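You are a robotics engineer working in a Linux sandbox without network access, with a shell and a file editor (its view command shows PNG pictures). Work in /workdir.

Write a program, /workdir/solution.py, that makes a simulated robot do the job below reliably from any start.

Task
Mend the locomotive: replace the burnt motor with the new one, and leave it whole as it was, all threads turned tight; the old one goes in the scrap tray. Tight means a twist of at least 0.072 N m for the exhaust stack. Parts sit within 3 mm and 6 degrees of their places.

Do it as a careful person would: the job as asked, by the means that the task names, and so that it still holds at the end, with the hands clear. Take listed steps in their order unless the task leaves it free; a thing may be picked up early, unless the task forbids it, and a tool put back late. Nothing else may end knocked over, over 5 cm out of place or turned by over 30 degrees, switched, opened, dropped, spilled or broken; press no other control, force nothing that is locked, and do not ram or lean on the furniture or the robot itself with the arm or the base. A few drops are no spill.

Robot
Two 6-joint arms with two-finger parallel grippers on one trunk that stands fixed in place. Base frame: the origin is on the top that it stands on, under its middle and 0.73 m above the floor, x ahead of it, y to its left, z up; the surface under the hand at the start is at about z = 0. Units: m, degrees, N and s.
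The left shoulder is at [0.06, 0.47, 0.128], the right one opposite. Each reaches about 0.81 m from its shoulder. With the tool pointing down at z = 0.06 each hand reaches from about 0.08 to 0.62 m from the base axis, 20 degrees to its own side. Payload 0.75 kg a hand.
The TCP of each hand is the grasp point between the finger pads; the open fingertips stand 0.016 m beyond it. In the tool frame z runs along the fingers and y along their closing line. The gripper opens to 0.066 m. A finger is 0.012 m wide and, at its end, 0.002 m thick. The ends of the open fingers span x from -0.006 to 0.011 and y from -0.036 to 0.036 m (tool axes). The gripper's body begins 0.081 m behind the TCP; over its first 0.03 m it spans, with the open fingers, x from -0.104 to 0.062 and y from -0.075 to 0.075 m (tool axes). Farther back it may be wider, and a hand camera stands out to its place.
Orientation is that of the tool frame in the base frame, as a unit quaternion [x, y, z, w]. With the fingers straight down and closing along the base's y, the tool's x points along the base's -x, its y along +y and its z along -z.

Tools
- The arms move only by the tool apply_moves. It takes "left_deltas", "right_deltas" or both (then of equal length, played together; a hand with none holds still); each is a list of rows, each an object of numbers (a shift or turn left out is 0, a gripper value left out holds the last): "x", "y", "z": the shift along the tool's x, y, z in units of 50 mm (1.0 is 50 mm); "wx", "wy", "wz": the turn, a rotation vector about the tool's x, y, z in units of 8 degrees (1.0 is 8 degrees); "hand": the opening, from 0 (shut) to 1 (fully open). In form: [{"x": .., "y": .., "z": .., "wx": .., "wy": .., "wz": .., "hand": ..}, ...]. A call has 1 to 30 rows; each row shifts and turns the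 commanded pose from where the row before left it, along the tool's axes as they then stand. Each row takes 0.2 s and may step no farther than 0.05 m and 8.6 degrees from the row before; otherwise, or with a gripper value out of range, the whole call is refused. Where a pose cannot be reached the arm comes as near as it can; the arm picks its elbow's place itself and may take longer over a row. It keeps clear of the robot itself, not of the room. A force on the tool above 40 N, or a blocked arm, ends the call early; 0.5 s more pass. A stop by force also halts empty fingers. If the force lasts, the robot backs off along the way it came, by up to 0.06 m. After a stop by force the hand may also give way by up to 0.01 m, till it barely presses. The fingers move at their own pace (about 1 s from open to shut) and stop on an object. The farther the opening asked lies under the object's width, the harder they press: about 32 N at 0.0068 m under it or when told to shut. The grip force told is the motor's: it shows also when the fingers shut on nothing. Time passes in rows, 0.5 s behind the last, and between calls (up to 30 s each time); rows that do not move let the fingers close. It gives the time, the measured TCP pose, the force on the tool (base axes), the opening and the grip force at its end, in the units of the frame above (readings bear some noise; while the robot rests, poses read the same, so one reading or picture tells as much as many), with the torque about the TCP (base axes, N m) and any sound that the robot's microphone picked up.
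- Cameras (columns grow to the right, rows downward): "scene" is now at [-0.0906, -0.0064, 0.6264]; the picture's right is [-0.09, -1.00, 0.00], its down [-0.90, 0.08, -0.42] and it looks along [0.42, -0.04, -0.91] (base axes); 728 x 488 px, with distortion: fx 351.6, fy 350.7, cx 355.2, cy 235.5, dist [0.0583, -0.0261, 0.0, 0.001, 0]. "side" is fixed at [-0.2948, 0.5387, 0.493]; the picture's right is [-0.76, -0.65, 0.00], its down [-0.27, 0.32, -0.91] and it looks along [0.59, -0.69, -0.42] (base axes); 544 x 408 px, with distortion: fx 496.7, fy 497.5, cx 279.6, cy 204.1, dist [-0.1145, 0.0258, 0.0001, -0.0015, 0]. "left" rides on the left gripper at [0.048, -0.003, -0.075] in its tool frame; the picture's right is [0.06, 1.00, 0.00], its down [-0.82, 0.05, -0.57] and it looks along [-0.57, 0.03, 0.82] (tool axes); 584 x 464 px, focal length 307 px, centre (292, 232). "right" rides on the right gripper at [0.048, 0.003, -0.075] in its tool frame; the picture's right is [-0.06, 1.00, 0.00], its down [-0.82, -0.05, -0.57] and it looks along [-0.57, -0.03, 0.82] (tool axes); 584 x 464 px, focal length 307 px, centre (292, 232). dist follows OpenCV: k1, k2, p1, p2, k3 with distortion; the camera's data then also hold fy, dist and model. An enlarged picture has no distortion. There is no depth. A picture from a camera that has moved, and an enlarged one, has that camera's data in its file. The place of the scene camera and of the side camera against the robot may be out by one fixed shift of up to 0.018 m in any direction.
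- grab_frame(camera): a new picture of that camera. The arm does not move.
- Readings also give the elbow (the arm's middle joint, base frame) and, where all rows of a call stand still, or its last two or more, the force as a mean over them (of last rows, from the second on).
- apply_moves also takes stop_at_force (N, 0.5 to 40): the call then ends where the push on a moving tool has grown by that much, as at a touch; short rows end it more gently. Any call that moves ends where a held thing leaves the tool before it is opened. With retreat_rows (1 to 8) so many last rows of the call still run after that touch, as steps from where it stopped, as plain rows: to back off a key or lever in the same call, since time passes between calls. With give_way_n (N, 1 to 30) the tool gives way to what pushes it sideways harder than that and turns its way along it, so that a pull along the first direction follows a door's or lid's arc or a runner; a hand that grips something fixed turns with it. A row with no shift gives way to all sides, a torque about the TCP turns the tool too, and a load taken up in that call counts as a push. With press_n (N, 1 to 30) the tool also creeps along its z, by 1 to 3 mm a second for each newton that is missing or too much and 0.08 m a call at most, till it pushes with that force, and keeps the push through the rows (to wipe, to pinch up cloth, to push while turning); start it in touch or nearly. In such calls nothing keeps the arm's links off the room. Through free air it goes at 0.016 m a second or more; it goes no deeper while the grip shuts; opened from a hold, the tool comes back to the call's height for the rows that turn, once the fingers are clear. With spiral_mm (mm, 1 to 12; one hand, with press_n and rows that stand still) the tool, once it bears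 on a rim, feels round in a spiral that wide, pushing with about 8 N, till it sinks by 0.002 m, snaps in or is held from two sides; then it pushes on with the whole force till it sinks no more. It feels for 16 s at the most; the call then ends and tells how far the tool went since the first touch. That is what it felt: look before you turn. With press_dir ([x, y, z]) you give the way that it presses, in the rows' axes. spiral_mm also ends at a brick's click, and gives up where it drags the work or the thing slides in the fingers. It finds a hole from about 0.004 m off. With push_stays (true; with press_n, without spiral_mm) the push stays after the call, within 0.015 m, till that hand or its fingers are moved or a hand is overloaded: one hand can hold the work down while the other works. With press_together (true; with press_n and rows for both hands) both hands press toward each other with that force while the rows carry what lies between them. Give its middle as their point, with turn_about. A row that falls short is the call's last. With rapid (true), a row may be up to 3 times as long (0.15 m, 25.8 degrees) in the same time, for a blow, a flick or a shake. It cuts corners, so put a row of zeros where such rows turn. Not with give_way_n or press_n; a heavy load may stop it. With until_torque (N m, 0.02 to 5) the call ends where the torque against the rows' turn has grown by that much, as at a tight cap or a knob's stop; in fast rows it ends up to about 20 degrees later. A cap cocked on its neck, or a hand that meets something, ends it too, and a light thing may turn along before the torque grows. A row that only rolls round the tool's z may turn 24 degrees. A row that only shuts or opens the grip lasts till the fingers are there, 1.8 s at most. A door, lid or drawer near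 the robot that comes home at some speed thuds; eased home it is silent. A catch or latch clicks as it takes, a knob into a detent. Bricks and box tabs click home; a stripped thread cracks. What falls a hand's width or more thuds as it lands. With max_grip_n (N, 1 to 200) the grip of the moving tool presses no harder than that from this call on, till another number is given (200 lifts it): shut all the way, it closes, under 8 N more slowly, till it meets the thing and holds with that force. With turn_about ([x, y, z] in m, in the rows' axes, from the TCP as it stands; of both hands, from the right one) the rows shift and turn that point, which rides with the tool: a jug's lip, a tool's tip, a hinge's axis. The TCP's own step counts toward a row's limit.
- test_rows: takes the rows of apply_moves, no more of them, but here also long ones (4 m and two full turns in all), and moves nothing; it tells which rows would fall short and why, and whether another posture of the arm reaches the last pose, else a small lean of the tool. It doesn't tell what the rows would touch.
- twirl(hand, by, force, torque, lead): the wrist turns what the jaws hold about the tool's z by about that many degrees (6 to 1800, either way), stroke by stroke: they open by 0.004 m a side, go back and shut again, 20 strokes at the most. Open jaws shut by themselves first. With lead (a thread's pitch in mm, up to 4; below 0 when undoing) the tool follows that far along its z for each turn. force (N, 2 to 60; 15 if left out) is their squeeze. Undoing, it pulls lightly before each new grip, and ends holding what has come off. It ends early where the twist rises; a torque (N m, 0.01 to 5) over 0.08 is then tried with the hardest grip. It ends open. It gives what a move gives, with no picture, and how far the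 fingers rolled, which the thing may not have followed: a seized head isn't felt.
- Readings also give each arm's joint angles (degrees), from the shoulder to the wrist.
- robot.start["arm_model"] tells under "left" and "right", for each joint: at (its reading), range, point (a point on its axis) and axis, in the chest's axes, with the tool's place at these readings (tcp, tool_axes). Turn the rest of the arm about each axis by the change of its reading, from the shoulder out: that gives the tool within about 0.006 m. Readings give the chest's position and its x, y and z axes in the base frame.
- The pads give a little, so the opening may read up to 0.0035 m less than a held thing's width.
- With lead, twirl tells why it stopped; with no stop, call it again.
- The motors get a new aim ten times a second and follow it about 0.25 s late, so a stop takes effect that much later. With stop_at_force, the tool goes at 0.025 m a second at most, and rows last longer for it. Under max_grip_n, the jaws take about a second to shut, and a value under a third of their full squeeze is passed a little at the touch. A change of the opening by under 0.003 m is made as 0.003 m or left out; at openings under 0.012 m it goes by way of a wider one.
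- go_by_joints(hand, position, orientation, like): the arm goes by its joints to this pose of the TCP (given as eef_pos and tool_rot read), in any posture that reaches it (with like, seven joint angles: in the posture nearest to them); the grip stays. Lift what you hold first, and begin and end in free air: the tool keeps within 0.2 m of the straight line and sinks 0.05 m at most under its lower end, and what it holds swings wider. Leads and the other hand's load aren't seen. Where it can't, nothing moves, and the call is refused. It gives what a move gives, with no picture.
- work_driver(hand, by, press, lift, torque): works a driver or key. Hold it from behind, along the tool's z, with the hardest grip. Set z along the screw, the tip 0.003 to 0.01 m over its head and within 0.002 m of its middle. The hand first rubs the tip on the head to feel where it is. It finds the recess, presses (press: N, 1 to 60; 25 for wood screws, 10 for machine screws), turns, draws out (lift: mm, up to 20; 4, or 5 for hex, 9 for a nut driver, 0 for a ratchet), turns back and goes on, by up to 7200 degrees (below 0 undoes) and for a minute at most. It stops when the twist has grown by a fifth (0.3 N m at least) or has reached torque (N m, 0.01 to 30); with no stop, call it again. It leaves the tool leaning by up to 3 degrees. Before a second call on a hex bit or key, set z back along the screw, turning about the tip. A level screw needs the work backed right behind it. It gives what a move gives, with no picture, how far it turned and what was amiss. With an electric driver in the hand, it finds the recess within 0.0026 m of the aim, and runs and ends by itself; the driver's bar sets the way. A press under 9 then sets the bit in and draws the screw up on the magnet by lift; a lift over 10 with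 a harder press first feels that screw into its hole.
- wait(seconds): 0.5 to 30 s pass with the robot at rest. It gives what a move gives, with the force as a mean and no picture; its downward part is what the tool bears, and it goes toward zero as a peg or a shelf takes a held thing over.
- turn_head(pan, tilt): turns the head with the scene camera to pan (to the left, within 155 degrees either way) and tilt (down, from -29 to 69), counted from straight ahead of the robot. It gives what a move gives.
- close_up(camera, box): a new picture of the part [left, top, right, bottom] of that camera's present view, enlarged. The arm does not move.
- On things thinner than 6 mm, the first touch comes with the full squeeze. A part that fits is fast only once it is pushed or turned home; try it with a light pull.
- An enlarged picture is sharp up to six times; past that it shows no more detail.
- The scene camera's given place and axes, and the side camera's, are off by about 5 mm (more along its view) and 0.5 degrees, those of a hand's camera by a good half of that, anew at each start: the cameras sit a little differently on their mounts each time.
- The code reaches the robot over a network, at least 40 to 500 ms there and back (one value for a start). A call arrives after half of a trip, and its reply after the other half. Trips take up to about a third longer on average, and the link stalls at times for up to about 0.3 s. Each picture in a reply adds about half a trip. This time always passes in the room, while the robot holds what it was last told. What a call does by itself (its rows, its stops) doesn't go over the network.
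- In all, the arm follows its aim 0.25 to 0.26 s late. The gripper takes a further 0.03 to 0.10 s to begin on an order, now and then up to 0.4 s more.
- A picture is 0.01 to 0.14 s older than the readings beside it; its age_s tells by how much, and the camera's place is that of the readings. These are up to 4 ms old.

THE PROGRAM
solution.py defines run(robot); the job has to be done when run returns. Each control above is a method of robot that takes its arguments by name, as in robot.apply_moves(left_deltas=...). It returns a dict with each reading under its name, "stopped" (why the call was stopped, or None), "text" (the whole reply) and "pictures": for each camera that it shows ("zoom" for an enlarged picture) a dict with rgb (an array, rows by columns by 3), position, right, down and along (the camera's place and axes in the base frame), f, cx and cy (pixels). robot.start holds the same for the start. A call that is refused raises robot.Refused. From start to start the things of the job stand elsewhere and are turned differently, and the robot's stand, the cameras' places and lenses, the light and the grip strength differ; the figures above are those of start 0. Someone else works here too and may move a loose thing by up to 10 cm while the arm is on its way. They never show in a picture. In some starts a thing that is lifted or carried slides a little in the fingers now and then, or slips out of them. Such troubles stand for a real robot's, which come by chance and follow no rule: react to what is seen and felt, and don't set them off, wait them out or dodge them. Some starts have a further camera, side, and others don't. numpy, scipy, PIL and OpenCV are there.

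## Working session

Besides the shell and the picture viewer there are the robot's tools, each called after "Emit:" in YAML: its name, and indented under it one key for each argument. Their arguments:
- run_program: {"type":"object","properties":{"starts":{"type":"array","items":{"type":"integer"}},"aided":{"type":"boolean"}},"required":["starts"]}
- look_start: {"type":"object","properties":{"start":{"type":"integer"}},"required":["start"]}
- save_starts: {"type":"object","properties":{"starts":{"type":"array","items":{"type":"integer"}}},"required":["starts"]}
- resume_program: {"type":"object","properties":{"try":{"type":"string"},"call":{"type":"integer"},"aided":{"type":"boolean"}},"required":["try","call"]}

Start 0 reads:
time_s: 0.0
left_eef_pos: [0.2892, 0.0278, 0.2429]
left_tool_rot: [0.0, 1.0, 0.007, -0.003]
left_ft_force: [0.6, 0.0, -0.2]
left_torque: [0.02, 0.01, 0.03]
left_gripper_width: 0.066
left_grip_force: 0.0
left_joint angles: [62.6, 34.3, 0.0, 36.2, 0.0, 110.4, 62.5]
left_elbow: [0.1601, 0.2762, 0.3419]
right_eef_pos: [0.3382, -0.3701, 0.3296]
right_tool_rot: [-0.003, 1.0, -0.001, -0.004]
right_ft_force: [-0.2, 0.8, -0.5]
right_torque: [0.0, 0.02, 0.02]
right_gripper_width: 0.066
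right_grip_force: 0.1
right_joint angles: [19.7, -8.8, 0.0, 80.2, 0.1, 109.2, 19.4]
right_elbow: [0.0721, -0.466, 0.434]
chest position: [0.0001, -0.0001, 0.128]
chest axes: [[1.0, 0.0004, 0.0], [-0.0004, 1.0, 0.0], [0.0, 0.0, 1.0]]
head pan, tilt: [-5.3, 65.1]
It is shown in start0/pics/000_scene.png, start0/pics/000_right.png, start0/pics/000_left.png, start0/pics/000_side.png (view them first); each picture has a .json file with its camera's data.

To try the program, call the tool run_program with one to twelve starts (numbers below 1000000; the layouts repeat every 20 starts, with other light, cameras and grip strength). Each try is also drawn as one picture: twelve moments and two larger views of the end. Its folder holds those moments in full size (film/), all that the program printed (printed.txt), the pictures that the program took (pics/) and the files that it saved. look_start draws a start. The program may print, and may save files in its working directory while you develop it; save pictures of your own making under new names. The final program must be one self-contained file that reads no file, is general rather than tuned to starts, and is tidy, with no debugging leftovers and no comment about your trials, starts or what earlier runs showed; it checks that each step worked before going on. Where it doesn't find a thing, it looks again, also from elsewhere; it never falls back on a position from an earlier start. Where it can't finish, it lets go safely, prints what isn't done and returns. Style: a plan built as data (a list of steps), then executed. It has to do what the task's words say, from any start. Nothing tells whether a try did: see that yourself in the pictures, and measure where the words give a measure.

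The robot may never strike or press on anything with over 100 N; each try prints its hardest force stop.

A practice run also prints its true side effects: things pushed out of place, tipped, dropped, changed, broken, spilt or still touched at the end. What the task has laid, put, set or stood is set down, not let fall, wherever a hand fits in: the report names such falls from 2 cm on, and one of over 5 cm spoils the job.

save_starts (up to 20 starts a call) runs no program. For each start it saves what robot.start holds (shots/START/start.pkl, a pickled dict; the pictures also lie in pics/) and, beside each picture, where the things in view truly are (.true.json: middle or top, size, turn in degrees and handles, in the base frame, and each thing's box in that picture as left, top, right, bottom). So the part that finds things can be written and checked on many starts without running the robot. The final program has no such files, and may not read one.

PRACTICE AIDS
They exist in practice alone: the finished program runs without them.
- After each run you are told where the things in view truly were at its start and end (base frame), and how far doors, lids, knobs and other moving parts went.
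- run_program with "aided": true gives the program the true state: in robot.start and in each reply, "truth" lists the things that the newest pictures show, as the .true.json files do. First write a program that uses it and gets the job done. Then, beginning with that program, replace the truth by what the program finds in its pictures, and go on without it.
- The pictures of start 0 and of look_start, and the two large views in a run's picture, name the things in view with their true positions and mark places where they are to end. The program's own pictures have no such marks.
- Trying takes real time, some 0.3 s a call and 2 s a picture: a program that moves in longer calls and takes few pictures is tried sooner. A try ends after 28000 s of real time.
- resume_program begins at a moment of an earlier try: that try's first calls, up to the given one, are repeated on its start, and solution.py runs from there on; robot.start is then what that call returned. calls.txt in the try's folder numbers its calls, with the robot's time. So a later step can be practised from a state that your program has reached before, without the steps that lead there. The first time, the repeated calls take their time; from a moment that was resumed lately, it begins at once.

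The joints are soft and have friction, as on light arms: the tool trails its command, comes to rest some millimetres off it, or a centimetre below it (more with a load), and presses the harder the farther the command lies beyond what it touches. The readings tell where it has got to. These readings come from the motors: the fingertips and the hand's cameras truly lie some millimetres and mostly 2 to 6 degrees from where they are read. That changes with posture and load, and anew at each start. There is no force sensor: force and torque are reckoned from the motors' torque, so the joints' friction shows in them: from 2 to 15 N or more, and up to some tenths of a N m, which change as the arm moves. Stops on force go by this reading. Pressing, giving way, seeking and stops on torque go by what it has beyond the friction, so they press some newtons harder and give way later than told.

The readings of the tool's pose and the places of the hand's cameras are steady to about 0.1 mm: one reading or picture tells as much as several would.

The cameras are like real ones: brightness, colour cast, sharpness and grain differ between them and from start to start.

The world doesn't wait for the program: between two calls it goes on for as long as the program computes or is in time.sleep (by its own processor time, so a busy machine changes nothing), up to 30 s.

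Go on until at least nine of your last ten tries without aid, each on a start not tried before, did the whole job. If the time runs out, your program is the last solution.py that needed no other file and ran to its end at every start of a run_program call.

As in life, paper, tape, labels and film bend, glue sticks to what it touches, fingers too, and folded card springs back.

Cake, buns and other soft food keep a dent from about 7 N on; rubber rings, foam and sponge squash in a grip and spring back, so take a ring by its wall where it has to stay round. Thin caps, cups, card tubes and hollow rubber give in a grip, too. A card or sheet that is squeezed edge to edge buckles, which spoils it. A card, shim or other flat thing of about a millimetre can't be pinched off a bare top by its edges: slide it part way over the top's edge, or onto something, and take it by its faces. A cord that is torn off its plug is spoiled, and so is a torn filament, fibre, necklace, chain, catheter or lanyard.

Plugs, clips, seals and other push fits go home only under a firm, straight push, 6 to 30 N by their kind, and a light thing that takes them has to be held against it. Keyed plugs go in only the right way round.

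```bash
cd /workdir; ls -laR . | head -60; cat start0/pics/*.json; nproc; free -g; python3 -V; pip list 2>/dev/null
```

```text
.:
total 16
drwxr-xr-x  4 agent agent 4096 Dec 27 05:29 .
drwxr-xr-x 22 root  root  4096 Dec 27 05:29 ..
drwxr-xr-x  2 agent agent 4096 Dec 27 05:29 pics
drwxr-xr-x  3 agent agent 4096 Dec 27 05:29 start0

./pics:
total 8
drwxr-xr-x 2 agent agent 4096 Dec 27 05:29 .
drwxr-xr-x 4 agent agent 4096 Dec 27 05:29 ..

./start0:
total 12
drwxr-xr-x 3 agent agent 4096 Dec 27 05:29 .
drwxr-xr-x 4 agent agent 4096 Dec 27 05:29 ..
drwxr-xr-x 2 agent agent 4096 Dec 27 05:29 pics

./start0/pics:
total 1636
drwxr-xr-x 2 agent agent   4096 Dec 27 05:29 .
drwxr-xr-x 3 agent agent   4096 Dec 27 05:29 ..
-rw-r--r-- 1 agent agent    198 Jan  1  1970 000_left.json
-rw-r--r-- 1 agent agent 346410 Jan  1  1970 000_left.png
-rw-r--r-- 1 agent agent    200 Jan  1  1970 000_right.json
-rw-r--r-- 1 agent agent 402328 Jan  1  1970 000_right.png
-rw-r--r-- 1 agent agent    275 Jan  1  1970 000_scene.json
-rw-r--r-- 1 agent agent 556511 Jan  1  1970 000_scene.png
-rw-r--r-- 1 agent agent    278 Jan  1  1970 000_side.json
-rw-r--r-- 1 agent agent 339117 Jan  1  1970 000_side.png
{"position": [0.2425, 0.0244, 0.3183], "right": [-0.0571, 0.9982, 0.0129], "down": [0.8211, 0.0397, 0.5695], "along": [0.5679, 0.0432, -0.8219], "f": 307.0, "cx": 292.0, "cy": 232.0, "age_s": 0.019}{"position": [0.2911, -0.3672, 0.4054], "right": [0.057, 0.9984, -0.0036], "down": [0.8229, -0.0449, 0.5663], "along": [0.5653, -0.0352, -0.8241], "f": 307.0, "cx": 292.0, "cy": 232.0, "age_s": 0.023}{"position": [-0.0906, -0.0064, 0.6264], "right": [-0.0918, -0.9958, 0.0], "down": [-0.9031, 0.0832, -0.4214], "along": [0.4196, -0.0387, -0.9069], "f": 351.6, "cx": 355.2, "cy": 235.5, "fy": 350.7, "dist": [0.0583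, -0.0261, 0.0, 0.001, 0], "model": "radial", "age_s": 0.039}{"position": [-0.2948, 0.5387, 0.493], "right": [-0.7637, -0.6456, 0.0], "down": [-0.2689, 0.3181, -0.9091], "along": [0.5869, -0.6943, -0.4165], "f": 496.7, "cx": 279.6, "cy": 204.1, "fy": 497.5, "dist": [-0.1145, 0.0258, 0.0001, -0.0015, 0], "model": "radial", "age_s": 0.034}2
               total        used        free      shared  buff/cache   available
Mem:               3           0           3           0           0           3
Swap:              0           0           0
Python 3.13.15
```

View /workdir/start0/pics/000_scene.png

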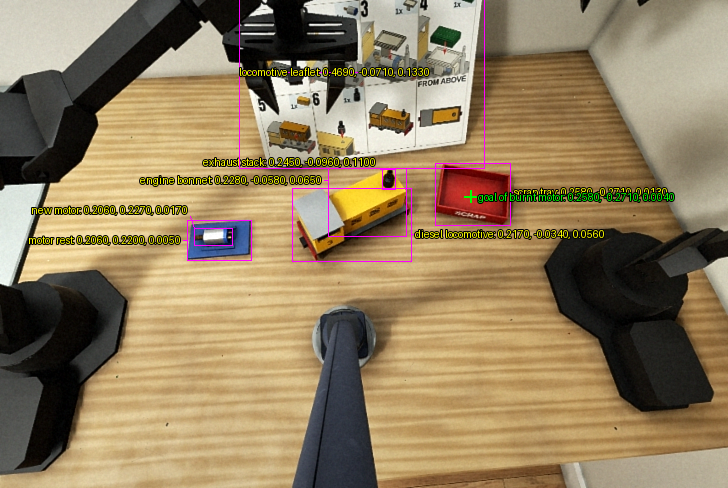

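View /workdir/start0/pics/000_right.png

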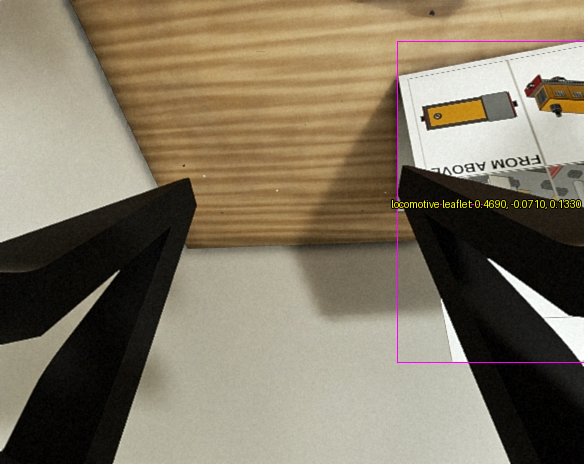

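View /workdir/start0/pics/000_left.png

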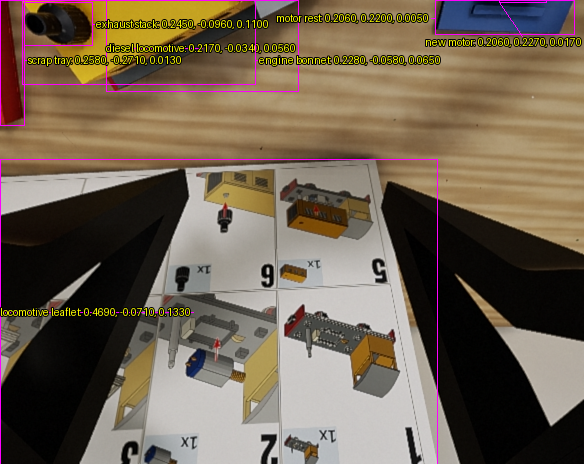

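View /workdir/start0/pics/000_side.png

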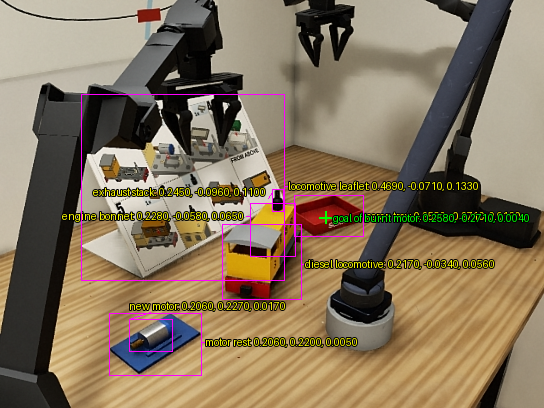

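Emit:
save_starts:
  starts: [0,1,2,3,4,5,6,7,8,9,10,11,12,13,14,15,16,17,18,19]

```text
shots/0: start.pkl, pics/000_scene.true.json, pics/000_right.true.json, pics/000_left.true.json, pics/000_side.true.json
shots/1: start.pkl, pics/000_scene.true.json, pics/000_right.true.json, pics/000_left.true.json, pics/000_side.true.json
shots/2: start.pkl, pics/000_scene.true.json, pics/000_right.true.json, pics/000_left.true.json, pics/000_side.true.json
shots/3: start.pkl, pics/000_scene.true.json, pics/000_right.true.json, pics/000_left.true.json, pics/000_side.true.json
shots/4: start.pkl, pics/000_scene.true.json, pics/000_right.true.json, pics/000_left.true.json, pics/000_side.true.json
shots/5: start.pkl, pics/000_scene.true.json, pics/000_right.true.json, pics/000_left.true.json, pics/000_side.true.json
shots/6: start.pkl, pics/000_scene.true.json, pics/000_right.true.json, pics/000_left.true.json, pics/000_side.true.json
shots/7: start.pkl, pics/000_scene.true.json, pics/000_right.true.json, pics/000_left.true.json, pics/000_side.true.json
shots/8: start.pkl, pics/000_scene.true.json, pics/000_right.true.json, pics/000_left.true.json, pics/000_side.true.json
shots/9: start.pkl, pics/000_scene.true.json, pics/000_right.true.json, pics/000_left.true.json, pics/000_side.true.json
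shots/10: start.pkl, pics/000_scene.true.json, pics/000_right.true.json, pics/000_left.true.json, pics/000_side.true.json
shots/11: start.pkl, pics/000_scene.true.json, pics/000_right.true.json, pics/000_left.true.json, pics/000_side.true.json
shots/12: start.pkl, pics/000_scene.true.json, pics/000_right.true.json, pics/000_left.true.json, pics/000_side.true.json
shots/13: start.pkl, pics/000_scene.true.json, pics/000_right.true.json, pics/000_left.true.json, pics/000_side.true.json
shots/14: start.pkl, pics/000_scene.true.json, pics/000_right.true.json, pics/000_left.true.json, pics/000_side.true.json
shots/15: start.pkl, pics/000_scene.true.json, pics/000_right.true.json, pics/000_left.true.json, pics/000_side.true.json
shots/16: start.pkl, pics/000_scene.true.json, pics/000_right.true.json, pics/000_left.true.json, pics/000_side.true.json
shots/17: start.pkl, pics/000_scene.true.json, pics/000_right.true.json, pics/000_left.true.json, pics/000_side.true.json
shots/18: start.pkl, pics/000_scene.true.json, pics/000_right.true.json, pics/000_left.true.json, pics/000_side.true.json
shots/19: start.pkl, pics/000_scene.true.json, pics/000_right.true.json, pics/000_left.true.json, pics/000_side.true.json
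```

```bash
cd /workdir; ls -R shots | head -40; cat shots/0/pics/*scene*.true.json; python3 -c "
import pickle
d=pickle.load(open('shots/0/start.pkl','rb'))
for k,v in d.items():
    if k!='pictures': print(k, v)
print({k:{a:(b.shape if a=='rgb' else b) for a,b in v.items()} for k,v in d['pictures'].items()})
"; python3 -c "import cv2,scipy,numpy;print(cv2.__version__,scipy.__version__,numpy.__version__)"; python3 -c "import matplotlib"; python3 -c "import torch"; python3 -c "import sklearn"
```

```text
shots:
0
1
10
11
12
13
14
15
16
17
18
19
2
3
4
5
6
7
8
9

shots/0:
pics
start.pkl

shots/0/pics:
000_left.json
000_left.png
000_left.true.json
000_right.json
000_right.png
000_right.true.json
000_scene.json
000_scene.png
000_scene.true.json
000_side.json
000_side.png
000_side.true.json

{"time_s": 0.0, "things": [{"name": "diesel locomotive", "centre": [0.217, -0.034, 0.056], "size": [0.216, 0.08, 0.111], "yaw": -66.0, "tilt": 0, "foot_top_z": [0.0, 0.111], "box": [292, 188, 411, 261]}, {"name": "new motor", "centre": [0.206, 0.227, 0.017], "size": [0.066, 0.028, 0.022], "yaw": -90.0, "tilt": 0, "foot_top_z": [0.006, 0.028], "box": [194, 228, 232, 245]}, {"name": "engine bonnet", "centre": [0.228, -0.058, 0.065], "size": [0.124, 0.056, 0.054], "yaw": -66.0, "tilt": 0, "foot_top_z": [0.038, 0.092], "box": [328, 168, 406, 236]}, {"name": "exhaust stack", "centre": [0.245, -0.096, 0.11], "size": [0.02, 0.02, 0.036], "yaw": -66.0, "tilt": 0, "foot_top_z": [0.092, 0.128], "box": [382, 169, 395, 189]}, {"name": "scrap tray", "top": [0.258, -0.271, 0.004], "size": [0.122, 0.092], "yaw": -107.0}, {"name": "locomotive leaflet", "centre": [0.469, -0.071, 0.133], "size": [0.42, 0.193, 0.265], "yaw": -86.0, "tilt": 0, "foot_top_z": [0.0, 0.265], "box": [239, -21, 484, 168]}, {"name":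 "motor rest", "centre": [0.206, 0.22, 0.005], "size": [0.11, 0.07, 0.01], "yaw": -90.0, "tilt": 0, "foot_top_z": [0.0, 0.01], "box": [187, 220, 251, 260]}, {"name": "scrap tray", "centre": [0.258, -0.271, 0.013], "size": [0.13, 0.1, 0.026], "yaw": -107.0, "tilt": 0, "foot_top_z": [0.0, 0.026], "box": [435, 163, 510, 225]}]}stopped None
text time_s: 0.0
left_eef_pos: [0.2892, 0.0278, 0.2429]
left_tool_rot: [0.0, 1.0, 0.007, -0.003]
left_ft_force: [0.6, 0.0, -0.2]
left_torque: [0.02, 0.01, 0.03]
left_gripper_width: 0.066
left_grip_force: 0.0
left_joint angles: [62.6, 34.3, 0.0, 36.2, 0.0, 110.4, 62.5]
left_elbow: [0.1601, 0.2762, 0.3419]
right_eef_pos: [0.3382, -0.3701, 0.3296]
right_tool_rot: [-0.003, 1.0, -0.001, -0.004]
right_ft_force: [-0.2, 0.8, -0.5]
right_torque: [0.0, 0.02, 0.02]
right_gripper_width: 0.066
right_grip_force: 0.1
right_joint angles: [19.7, -8.8, 0.0, 80.2, 0.1, 109.2, 19.4]
right_elbow: [0.0721, -0.466, 0.434]
chest position: [0.0001, -0.0001, 0.128]
chest axes: [[1.0, 0.0004, 0.0], [-0.0004, 1.0, 0.0], [0.0, 0.0, 1.0]]
head pan, tilt: [-5.3, 65.1]
time_s 0.0
left_eef_pos [0.2892, 0.0278, 0.2429]
left_tool_rot [0.0, 1.0, 0.007, -0.003]
left_ft_force [0.6, 0.0, -0.2]
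left_torque [0.02, 0.01, 0.03]
left_gripper_width 0.066
left_grip_force 0.0
left_joint angles [62.6, 34.3, 0.0, 36.2, 0.0, 110.4, 62.5]
left_elbow [0.1601, 0.2762, 0.3419]
right_eef_pos [0.3382, -0.3701, 0.3296]
right_tool_rot [-0.003, 1.0, -0.001, -0.004]
right_ft_force [-0.2, 0.8, -0.5]
right_torque [0.0, 0.02, 0.02]
right_gripper_width 0.066
right_grip_force 0.1
right_joint angles [19.7, -8.8, 0.0, 80.2, 0.1, 109.2, 19.4]
right_elbow [0.0721, -0.466, 0.434]
chest position [0.0001, -0.0001, 0.128]
chest axes [[1.0, 0.0004, 0.0], [-0.0004, 1.0, 0.0], [0.0, 0.0, 1.0]]
head pan, tilt [-5.3, 65.1]
arm_model {'left': {'at': [62.64, 34.29, 0.0, 36.2, -0.03, 110.36, 62.53], 'range': [[-175.0, 175.0], [-104.0, 70.0], [0.0, 0.0], [2.0, 178.0], [-175.0, 175.0], [-105.0, 126.0], [-175.0, 175.0]], 'point': [[0.06, 0.47, -0.048], [0.06, 0.47, 0.0], [0.06, 0.47, 0.0], [0.1603, 0.2762, 0.2143], [0.2469, 0.1088, 0.2811], [0.2903, 0.0251, 0.3145], [0.2896, 0.0265, 0.2098]], 'axis': [[0.0, 0.0, -1.0], [0.8881, 0.4596, 0.0], [0.0, 0.0, 0.0], [0.8881, 0.4596, 0.0], [-0.4332, 0.8371, -0.334], [0.888, 0.4598, 0.0005], [0.0063, -0.0134, 0.9999]], 'slides': [False, False, False, False, False, False, False], 'tcp': [0.2891, 0.0277, 0.1148], 'tool_axes': [[-1.0, 0.0008, 0.0055], [0.0009, 0.9999, 0.0134], [-0.0055, 0.0134, -0.9999]]}, 'right': {'at': [19.7, -8.79, 0.0, 80.18, 0.08, 109.18, 19.43], 'range': [[-175.0, 175.0], [-104.0, 70.0], [0.0, 0.0], [2.0, 178.0], [-175.0, 175.0], [-105.0, 126.0], [-175.0, 175.0]], 'point': [[0.06, -0.47, -0.048], [0.06, -0.47, 0.0], [0.06, -0.47, 0.0], [0.0722, -0.4656, 0.3056], [0.2507, -0.4017, 0.3694], [0.3399, -0.3698, 0.4014], [0.3389, -0.37, 0.2966]], 'axis': [[0.0, 0.0, 1.0], [-0.3371, 0.9415, 0.0], [0.0, 0.0, 0.0], [-0.3371, 0.9415, 0.0], [0.8923, 0.3194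, 0.3191], [-0.3375, 0.9413, 0.0013], [-0.0098, -0.0021, -1.0]], 'slides': [False, False, False, False, False, False, False], 'tcp': [0.338, -0.3702, 0.2016], 'tool_axes': [[-1.0, -0.0043, 0.009], [-0.0044, 1.0, -0.0021], [-0.009, -0.0021, -1.0]]}}
{'scene': {'position': array([-0.0906, -0.0064,  0.6264]), 'right': array([-0.0918, -0.9958,  0.    ]), 'down': array([-0.9031,  0.0832, -0.4214]), 'along': array([ 0.4196, -0.0387, -0.9069]), 'f': 351.6, 'cx': 355.2, 'cy': 235.5, 'fy': 350.7, 'dist': array([ 0.0583, -0.0261,  0.    ,  0.001 ,  0.    ]), 'model': 'radial', 'age_s': 0.039, 'rgb': (488, 728, 3)}, 'right': {'position': array([ 0.2911, -0.3672,  0.4054]), 'right': array([ 0.057 ,  0.9984, -0.0036]), 'down': array([ 0.8229, -0.0449,  0.5663]), 'along': array([ 0.5653, -0.0352, -0.8241]), 'f': 307.0, 'cx': 292.0, 'cy': 232.0, 'age_s': 0.023, 'rgb': (464, 584, 3)}, 'left': {'position': array([0.2425, 0.0244, 0.3183]), 'right': array([-0.0571,  0.9982,  0.0129]), 'down': array([0.8211, 0.0397, 0.5695]), 'along': array([ 0.5679,  0.0432, -0.8219]), 'f': 307.0, 'cx': 292.0, 'cy': 232.0, 'age_s': 0.019, 'rgb': (464, 584, 3)}, 'side': {'position': array([-0.2948,  0.5387,  0.493 ]), 'right': array([-0.7637, -0.6456,  0.    ]), 'down': array([-0.2689,  0.3181, -0.9091]), 'along': array([ 0.5869, -0.6943, -0.4165]), 'f': 496.7, 'cx': 279.6, 'cy': 204.1, 'fy': 497.5, 'dist': array([-1.145e-01,  2.580e-02,  1.000e-04, -1.500e-03,  0.000e+00]), 'model': 'radial', 'age_s': 0.034, 'rgb': (408, 544, 3)}}
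4.12.0 1.16.1 2.3.5Traceback (most recent call last):
  File "<string>", line 1, in <module>
    import matplotlib
ModuleNotFoundError: No module named 'matplotlib'
Traceback (most recent call last):
  File "<string>", line 1, in <module>
    import torch
ModuleNotFoundError: No module named 'torch'
Traceback (most recent call last):
  File "<string>", line 1, in <module>
    import sklearn
ModuleNotFoundError: No module named 'sklearn'
```

```bash
cd /workdir; cat > ls_starts.py <<'E'
import pickle, json, glob, numpy as np, cv2
ims=[]
for s in range(20):
    d=pickle.load(open(f'shots/{s}/start.pkl','rb'))
    T={}
    for f in glob.glob(f'shots/{s}/pics/*.true.json'):
        for t in json.load(open(f))['things']:
            if 'centre' in t: T[t['name']]=t
    print('==',s, list(d['pictures']), d['left_eef_pos'], d['right_eef_pos'], d['head pan, tilt'], d['pictures']['scene']['position'], d['arm_model']['left']['point'][1], d['arm_model']['right']['point'][1], d['chest position'])
    for n in sorted(T): print('   ',n,T[n]['centre'],T[n]['size'],T[n]['yaw'])
    ims.append(d['pictures']['scene']['rgb'][:,:,::-1])
for k in range(4):
    sub=[cv2.resize(i,(728,488)) for i in ims[k*6:k*6+6]]
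    while len(sub)<6: sub.append(np.zeros_like(sub[0]))
    cv2.imwrite(f'pics/ov{k}.png',np.vstack([np.hstack(sub[i*2:i*2+2]) for i in range(3)]))
E
python3 ls_starts.py
```

```text
== 0 ['scene', 'right', 'left', 'side'] [0.2892, 0.0278, 0.2429] [0.3382, -0.3701, 0.3296] [-5.3, 65.1] [-0.0906 -0.0064  0.6264] [0.06, 0.47, 0.0] [0.06, -0.47, 0.0] [0.0001, -0.0001, 0.128]
    diesel locomotive [0.217, -0.034, 0.056] [0.216, 0.08, 0.111] -66.0
    engine bonnet [0.228, -0.058, 0.065] [0.124, 0.056, 0.054] -66.0
    exhaust stack [0.245, -0.096, 0.11] [0.02, 0.02, 0.036] -66.0
    locomotive leaflet [0.469, -0.071, 0.133] [0.42, 0.193, 0.265] -86.0
    motor rest [0.206, 0.22, 0.005] [0.11, 0.07, 0.01] -90.0
    new motor [0.206, 0.227, 0.017] [0.066, 0.028, 0.022] -90.0
    scrap tray [0.258, -0.271, 0.013] [0.13, 0.1, 0.026] -107.0
== 1 ['scene', 'right', 'left', 'side'] [0.396, 0.4704, 0.2042] [0.3135, -0.4178, 0.3574] [-13.2, 64.1] [-0.0905 -0.0162  0.6277] [0.06, 0.47, 0.0] [0.06, -0.47, 0.0] [0.0, 0.0, 0.1279]
    diesel locomotive [0.16, -0.055, 0.056] [0.216, 0.08, 0.111] -84.0
    engine bonnet [0.163, -0.081, 0.065] [0.124, 0.056, 0.054] -84.0
    exhaust stack [0.167, -0.123, 0.11] [0.02, 0.02, 0.036] -84.0
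    motor rest [0.256, 0.22, 0.005] [0.11, 0.07, 0.01] -90.0
    new motor [0.256, 0.227, 0.017] [0.066, 0.028, 0.022] -90.0
    scrap tray [0.254, -0.305, 0.013] [0.13, 0.1, 0.026] -88.0
== 2 ['scene', 'right', 'left', 'side'] [0.3966, 0.47, 0.2923] [0.3346, -0.385, 0.2968] [-21.4, 67.4] [-0.0987 -0.024   0.6236] [0.06, 0.47, 0.0] [0.06, -0.47, 0.0] [-0.0001, -0.0001, 0.128]
    diesel locomotive [0.181, -0.067, 0.056] [0.216, 0.08, 0.111] -70.0
    engine bonnet [0.19, -0.091, 0.065] [0.124, 0.056, 0.054] -70.0
    exhaust stack [0.204, -0.131, 0.11] [0.02, 0.02, 0.036] -70.0
    locomotive leaflet [0.426, -0.097, 0.133] [0.42, 0.193, 0.265] -89.0
    new motor [0.106, 0.227, 0.017] [0.066, 0.028, 0.022] -90.0
    scrap tray [0.155, -0.291, 0.013] [0.13, 0.1, 0.026] -91.0
== 3 ['scene', 'right', 'left', 'side'] [0.351, 0.0453, 0.2411] [0.2801, -0.2161, 0.3124] [-4.0, 60.8] [-0.084  -0.0052  0.6318] [0.06, 0.47, 0.0] [0.06, -0.47, 0.0] [0.0, -0.0, 0.1279]
    diesel locomotive [0.248, -0.037, 0.056] [0.216, 0.08, 0.111] -116.0
    engine bonnet [0.236, -0.06, 0.065] [0.124, 0.056, 0.054] -116.0
    exhaust stack [0.218, -0.098, 0.11] [0.02, 0.02, 0.036] -116.0
    locomotive leaflet [0.611, -0.073, 0.133] [0.42, 0.193, 0.265] -93.0
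    motor rest [0.306, 0.22, 0.005] [0.11, 0.07, 0.01] -90.0
    new motor [0.306, 0.227, 0.017] [0.066, 0.028, 0.022] -90.0
    scrap tray [0.362, -0.283, 0.013] [0.13, 0.1, 0.026] -84.0
== 4 ['scene', 'right', 'left', 'side'] [0.3956, 0.4705, 0.2049] [0.2838, -0.3076, 0.3611] [5.3, 65.1] [-0.0906  0.0064  0.6263] [0.06, 0.47, 0.0] [0.06, -0.47, 0.0] [0.0, -0.0, 0.1281]
    diesel locomotive [0.243, -0.087, 0.056] [0.216, 0.08, 0.111] -43.0
    engine bonnet [0.262, -0.105, 0.065] [0.124, 0.056, 0.054] -43.0
    exhaust stack [0.293, -0.133, 0.11] [0.02, 0.02, 0.036] -43.0
    locomotive leaflet [0.573, 0.086, 0.133] [0.42, 0.193, 0.265] -84.0
    motor rest [0.306, 0.22, 0.005] [0.11, 0.07, 0.01] -90.0
    new motor [0.306, 0.227, 0.017] [0.066, 0.028, 0.022] -90.0
    scrap tray [0.289, -0.313, 0.013] [0.13, 0.1, 0.026] -64.0
== 5 ['scene', 'right', 'left', 'side'] [0.3003, 0.4701, 0.3128] [0.3642, -0.4723, 0.316] [-19.2, 68.8] [-0.0998 -0.021   0.6221] [0.06, 0.47, 0.0] [0.06, -0.47, 0.0] [0.0001, -0.0, 0.128]
    diesel locomotive [0.158, -0.075, 0.056] [0.216, 0.08, 0.111] -80.0
    engine bonnet [0.162, -0.1, 0.065] [0.124, 0.056, 0.054] -80.0
    exhaust stack [0.17, -0.141, 0.11] [0.02, 0.02, 0.036] -80.0
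    motor rest [0.206, 0.22, 0.005] [0.11, 0.07, 0.01] -90.0
    new motor [0.206, 0.227, 0.017] [0.066, 0.028, 0.022] -90.0
    scrap tray [0.185, -0.319, 0.013] [0.13, 0.1, 0.026] -62.0
== 6 ['scene', 'right', 'left', 'side'] [0.2888, 0.0243, 0.2424] [0.3109, -0.2791, 0.274] [-16.1, 62.4] [-0.0891 -0.0205  0.6298] [0.06, 0.47, 0.0] [0.06, -0.47, 0.0] [-0.0, -0.0002, 0.128]
    diesel locomotive [0.223, -0.054, 0.056] [0.216, 0.08, 0.111] -74.0
    engine bonnet [0.23, -0.079, 0.065] [0.124, 0.056, 0.054] -74.0
    exhaust stack [0.242, -0.119, 0.11] [0.02, 0.02, 0.036] -74.0
    locomotive leaflet [0.557, -0.1, 0.133] [0.42, 0.193, 0.265] -85.0
    motor rest [0.306, 0.22, 0.005] [0.11, 0.07, 0.01] -90.0
    new motor [0.306, 0.227, 0.017] [0.066, 0.028, 0.022] -90.0
    scrap tray [0.326, -0.33, 0.013] [0.13, 0.1, 0.026] -109.0
== 7 ['scene', 'right', 'left', 'side'] [0.3961, 0.4695, 0.2739] [0.2772, -0.3691, 0.2793] [-15.9, 68.5] [-0.0983 -0.0176  0.6224] [0.06, 0.47, 0.0] [0.06, -0.47, 0.0] [-0.0, -0.0, 0.1282]
    diesel locomotive [0.221, -0.056, 0.056] [0.216, 0.08, 0.111] -119.0
    engine bonnet [0.209, -0.079, 0.065] [0.124, 0.056, 0.054] -119.0
    exhaust stack [0.188, -0.115, 0.11] [0.02, 0.02, 0.036] -119.0
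    motor rest [0.206, 0.22, 0.005] [0.11, 0.07, 0.01] -90.0
    new motor [0.206, 0.227, 0.017] [0.066, 0.028, 0.022] -90.0
    scrap tray [0.259, -0.351, 0.013] [0.13, 0.1, 0.026] -89.0
== 8 ['scene', 'right', 'left', 'side'] [0.2881, 0.0347, 0.243] [0.3975, -0.3058, 0.2442] [-15.1, 61.1] [-0.0869 -0.0197  0.6314] [0.06, 0.47, 0.0] [0.06, -0.47, 0.0] [-0.0, 0.0001, 0.1282]
    diesel locomotive [0.21, -0.009, 0.056] [0.216, 0.08, 0.111] -11.0
    engine bonnet [0.235, -0.014, 0.065] [0.124, 0.056, 0.054] -11.0
    exhaust stack [0.276, -0.023, 0.11] [0.02, 0.02, 0.036] -11.0
    locomotive leaflet [0.459, -0.131, 0.133] [0.42, 0.193, 0.265] -91.0
    motor rest [0.206, 0.22, 0.005] [0.11, 0.07, 0.01] -90.0
    new motor [0.206, 0.227, 0.017] [0.066, 0.028, 0.022] -90.0
    scrap tray [0.212, -0.336, 0.013] [0.13, 0.1, 0.026] -83.0
== 9 ['scene', 'right', 'left', 'side'] [0.397, 0.471, 0.2898] [0.3942, -0.4357, 0.2945] [-4.3, 68.8] [-0.0965 -0.0048  0.6221] [0.06, 0.47, 0.0] [0.06, -0.47, 0.0] [-0.0, -0.0003, 0.1281]
    diesel locomotive [0.188, -0.085, 0.056] [0.216, 0.08, 0.111] -98.0
    engine bonnet [0.185, -0.111, 0.065] [0.124, 0.056, 0.054] -98.0
    exhaust stack [0.179, -0.152, 0.11] [0.02, 0.02, 0.036] -98.0
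    locomotive leaflet [0.496, -0.15, 0.133] [0.42, 0.193, 0.265] -94.0
    motor rest [0.256, 0.22, 0.005] [0.11, 0.07, 0.01] -90.0
    new motor [0.256, 0.227, 0.017] [0.066, 0.028, 0.022] -90.0
    scrap tray [0.273, -0.329, 0.013] [0.13, 0.1, 0.026] -114.0
== 10 ['scene', 'right', 'left', 'side'] [0.29, 0.0186, 0.2418] [0.3154, -0.2755, 0.2455] [1.6, 59.3] [-0.0816  0.0022  0.6339] [0.06, 0.47, 0.0] [0.06, -0.47, 0.0] [-0.0002, -0.0, 0.1279]
    diesel locomotive [0.333, -0.081, 0.056] [0.216, 0.08, 0.111] -126.0
    engine bonnet [0.318, -0.102, 0.065] [0.124, 0.056, 0.054] -126.0
    exhaust stack [0.293, -0.136, 0.11] [0.02, 0.02, 0.036] -126.0
    locomotive leaflet [0.597, 0.02, 0.133] [0.42, 0.193, 0.265] -88.0
    motor rest [0.306, 0.22, 0.005] [0.11, 0.07, 0.01] -90.0
    new motor [0.306, 0.227, 0.017] [0.066, 0.028, 0.022] -90.0
    scrap tray [0.278, -0.302, 0.013] [0.13, 0.1, 0.026] -125.0
== 11 ['scene', 'right', 'left', 'side'] [0.2892, 0.0219, 0.2431] [0.3433, -0.3008, 0.246] [-1.1, 57.8] [-0.0794 -0.0015  0.6359] [0.06, 0.47, 0.0] [0.06, -0.47, 0.0] [-0.0, 0.0002, 0.1279]
    diesel locomotive [0.331, -0.019, 0.056] [0.216, 0.08, 0.111] -104.0
    engine bonnet [0.325, -0.044, 0.065] [0.124, 0.056, 0.054] -104.0
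    exhaust stack [0.315, -0.085, 0.11] [0.02, 0.02, 0.036] -104.0
    locomotive leaflet [0.557, 0.036, 0.133] [0.42, 0.193, 0.265] -91.0
    motor rest [0.256, 0.22, 0.005] [0.11, 0.07, 0.01] -90.0
    new motor [0.256, 0.227, 0.017] [0.066, 0.028, 0.022] -90.0
    scrap tray [0.249, -0.312, 0.013] [0.13, 0.1, 0.026] -97.0
== 12 ['scene', 'right', 'left', 'side'] [0.3966, 0.4696, 0.2818] [0.2963, -0.2956, 0.2869] [-6.0, 55.9] [-0.0773 -0.0087  0.6386] [0.06, 0.47, 0.0] [0.06, -0.47, 0.0] [0.0001, 0.0, 0.1281]
    diesel locomotive [0.234, -0.039, 0.056] [0.216, 0.08, 0.111] -114.0
    engine bonnet [0.223, -0.063, 0.065] [0.124, 0.056, 0.054] -114.0
    exhaust stack [0.206, -0.101, 0.11] [0.02, 0.02, 0.036] -114.0
    locomotive leaflet [0.624, -0.107, 0.133] [0.42, 0.193, 0.265] -88.0
    motor rest [0.306, 0.22, 0.005] [0.11, 0.07, 0.01] -90.0
    new motor [0.306, 0.227, 0.017] [0.066, 0.028, 0.022] -90.0
    scrap tray [0.294, -0.304, 0.013] [0.13, 0.1, 0.026] -112.0
== 13 ['scene', 'right', 'left', 'side'] [0.29, 0.0188, 0.2426] [0.3405, -0.3559, 0.2453] [-0.4, 52.8] [-0.0726 -0.0007  0.6433] [0.06, 0.47, 0.0] [0.06, -0.47, 0.0] [-0.0002, 0.0002, 0.1281]
    diesel locomotive [0.404, -0.095, 0.056] [0.216, 0.08, 0.111] -56.0
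    engine bonnet [0.418, -0.117, 0.065] [0.124, 0.056, 0.054] -56.0
    exhaust stack [0.442, -0.152, 0.11] [0.02, 0.02, 0.036] -56.0
    locomotive leaflet [0.618, -0.072, 0.133] [0.42, 0.193, 0.265] -90.0
    motor rest [0.306, 0.22, 0.005] [0.11, 0.07, 0.01] -90.0
    new motor [0.306, 0.227, 0.017] [0.066, 0.028, 0.022] -90.0
    scrap tray [0.32, -0.348, 0.013] [0.13, 0.1, 0.026] -115.0
== 14 ['scene', 'right', 'left', 'side'] [0.3481, 0.067, 0.2429] [0.2984, -0.1899, 0.2792] [-0.9, 57.5] [-0.079  -0.0013  0.6363] [0.06, 0.47, 0.0] [0.06, -0.47, 0.0] [-0.0001, -0.0002, 0.1279]
    diesel locomotive [0.22, 0.0, 0.056] [0.216, 0.08, 0.111] -156.0
    engine bonnet [0.197, -0.011, 0.065] [0.124, 0.056, 0.054] -156.0
    exhaust stack [0.158, -0.028, 0.11] [0.02, 0.02, 0.036] -156.0
    locomotive leaflet [0.573, -0.08, 0.133] [0.42, 0.193, 0.265] -99.0
    motor rest [0.306, 0.22, 0.005] [0.11, 0.07, 0.01] -90.0
    new motor [0.306, 0.227, 0.017] [0.066, 0.028, 0.022] -90.0
    scrap tray [0.301, -0.278, 0.013] [0.13, 0.1, 0.026] -85.0
== 15 ['scene', 'right', 'left', 'side'] [0.3515, 0.0449, 0.2422] [0.3787, -0.3296, 0.2452] [-8.7, 63.4] [-0.0886 -0.0109  0.6285] [0.06, 0.47, 0.0] [0.06, -0.47, 0.0] [0.0, 0.0001, 0.128]
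    diesel locomotive [0.292, -0.056, 0.056] [0.216, 0.08, 0.111] -72.0
    engine bonnet [0.3, -0.08, 0.065] [0.124, 0.056, 0.054] -72.0
    exhaust stack [0.313, -0.12, 0.11] [0.02, 0.02, 0.036] -72.0
    locomotive leaflet [0.563, -0.082, 0.133] [0.42, 0.193, 0.265] -108.0
    motor rest [0.306, 0.22, 0.005] [0.11, 0.07, 0.01] -90.0
    new motor [0.306, 0.227, 0.017] [0.066, 0.028, 0.022] -90.0
    scrap tray [0.284, -0.304, 0.013] [0.13, 0.1, 0.026] -81.0
== 16 ['scene', 'right', 'left', 'side'] [0.3522, 0.0466, 0.245] [0.2772, -0.221, 0.3057] [-6.7, 53.8] [-0.0745 -0.01    0.6418] [0.06, 0.47, 0.0] [0.06, -0.47, 0.0] [-0.0001, -0.0002, 0.128]
    diesel locomotive [0.287, -0.037, 0.056] [0.216, 0.08, 0.111] -122.0
    engine bonnet [0.273, -0.059, 0.065] [0.124, 0.056, 0.054] -122.0
    exhaust stack [0.25, -0.094, 0.11] [0.02, 0.02, 0.036] -122.0
    locomotive leaflet [0.506, 0.027, 0.133] [0.42, 0.193, 0.265] -93.0
    motor rest [0.206, 0.22, 0.005] [0.11, 0.07, 0.01] -90.0
    new motor [0.206, 0.227, 0.017] [0.066, 0.028, 0.022] -90.0
    scrap tray [0.213, -0.328, 0.013] [0.13, 0.1, 0.026] -110.0
== 17 ['scene', 'right', 'left', 'side'] [0.2896, 0.0182, 0.2435] [0.3565, -0.3829, 0.3158] [5.1, 61.3] [-0.0849  0.0067  0.6311] [0.06, 0.47, 0.0] [0.06, -0.47, 0.0] [-0.0, -0.0, 0.128]
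    diesel locomotive [0.324, -0.079, 0.056] [0.216, 0.08, 0.111] -21.0
    engine bonnet [0.348, -0.088, 0.065] [0.124, 0.056, 0.054] -21.0
    exhaust stack [0.388, -0.103, 0.11] [0.02, 0.02, 0.036] -21.0
    locomotive leaflet [0.595, 0.011, 0.133] [0.42, 0.193, 0.265] -96.0
    motor rest [0.306, 0.22, 0.005] [0.11, 0.07, 0.01] -90.0
    new motor [0.306, 0.227, 0.017] [0.066, 0.028, 0.022] -90.0
    scrap tray [0.355, -0.355, 0.013] [0.13, 0.1, 0.026] -83.0
== 18 ['scene', 'right', 'left', 'side'] [0.3003, 0.4697, 0.3264] [0.2763, -0.3147, 0.3436] [6.7, 65.0] [-0.0907  0.0082  0.6264] [0.06, 0.47, 0.0] [0.06, -0.47, 0.0] [0.0, 0.0001, 0.128]
    diesel locomotive [0.261, -0.096, 0.056] [0.216, 0.08, 0.111] -38.0
    engine bonnet [0.281, -0.112, 0.065] [0.124, 0.056, 0.054] -38.0
    exhaust stack [0.314, -0.138, 0.11] [0.02, 0.02, 0.036] -38.0
    motor rest [0.306, 0.22, 0.005] [0.11, 0.07, 0.01] -90.0
    new motor [0.306, 0.227, 0.017] [0.066, 0.028, 0.022] -90.0
    scrap tray [0.345, -0.348, 0.013] [0.13, 0.1, 0.026] -107.0
== 19 ['scene', 'right', 'left', 'side'] [0.3507, 0.0532, 0.242] [0.4165, -0.37, 0.2452] [-10.6, 65.0] [-0.0913 -0.0129  0.6265] [0.06, 0.47, 0.0] [0.06, -0.47, 0.0] [0.0001, -0.0001, 0.1279]
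    diesel locomotive [0.283, -0.022, 0.056] [0.216, 0.08, 0.111] -126.0
    engine bonnet [0.268, -0.043, 0.065] [0.124, 0.056, 0.054] -126.0
    exhaust stack [0.243, -0.077, 0.11] [0.02, 0.02, 0.036] -126.0
    locomotive leaflet [0.575, -0.012, 0.133] [0.42, 0.193, 0.265] -92.0
    motor rest [0.306, 0.22, 0.005] [0.11, 0.07, 0.01] -90.0
    new motor [0.306, 0.227, 0.017] [0.066, 0.028, 0.022] -90.0
    scrap tray [0.294, -0.333, 0.013] [0.13, 0.1, 0.026] -95.0
```

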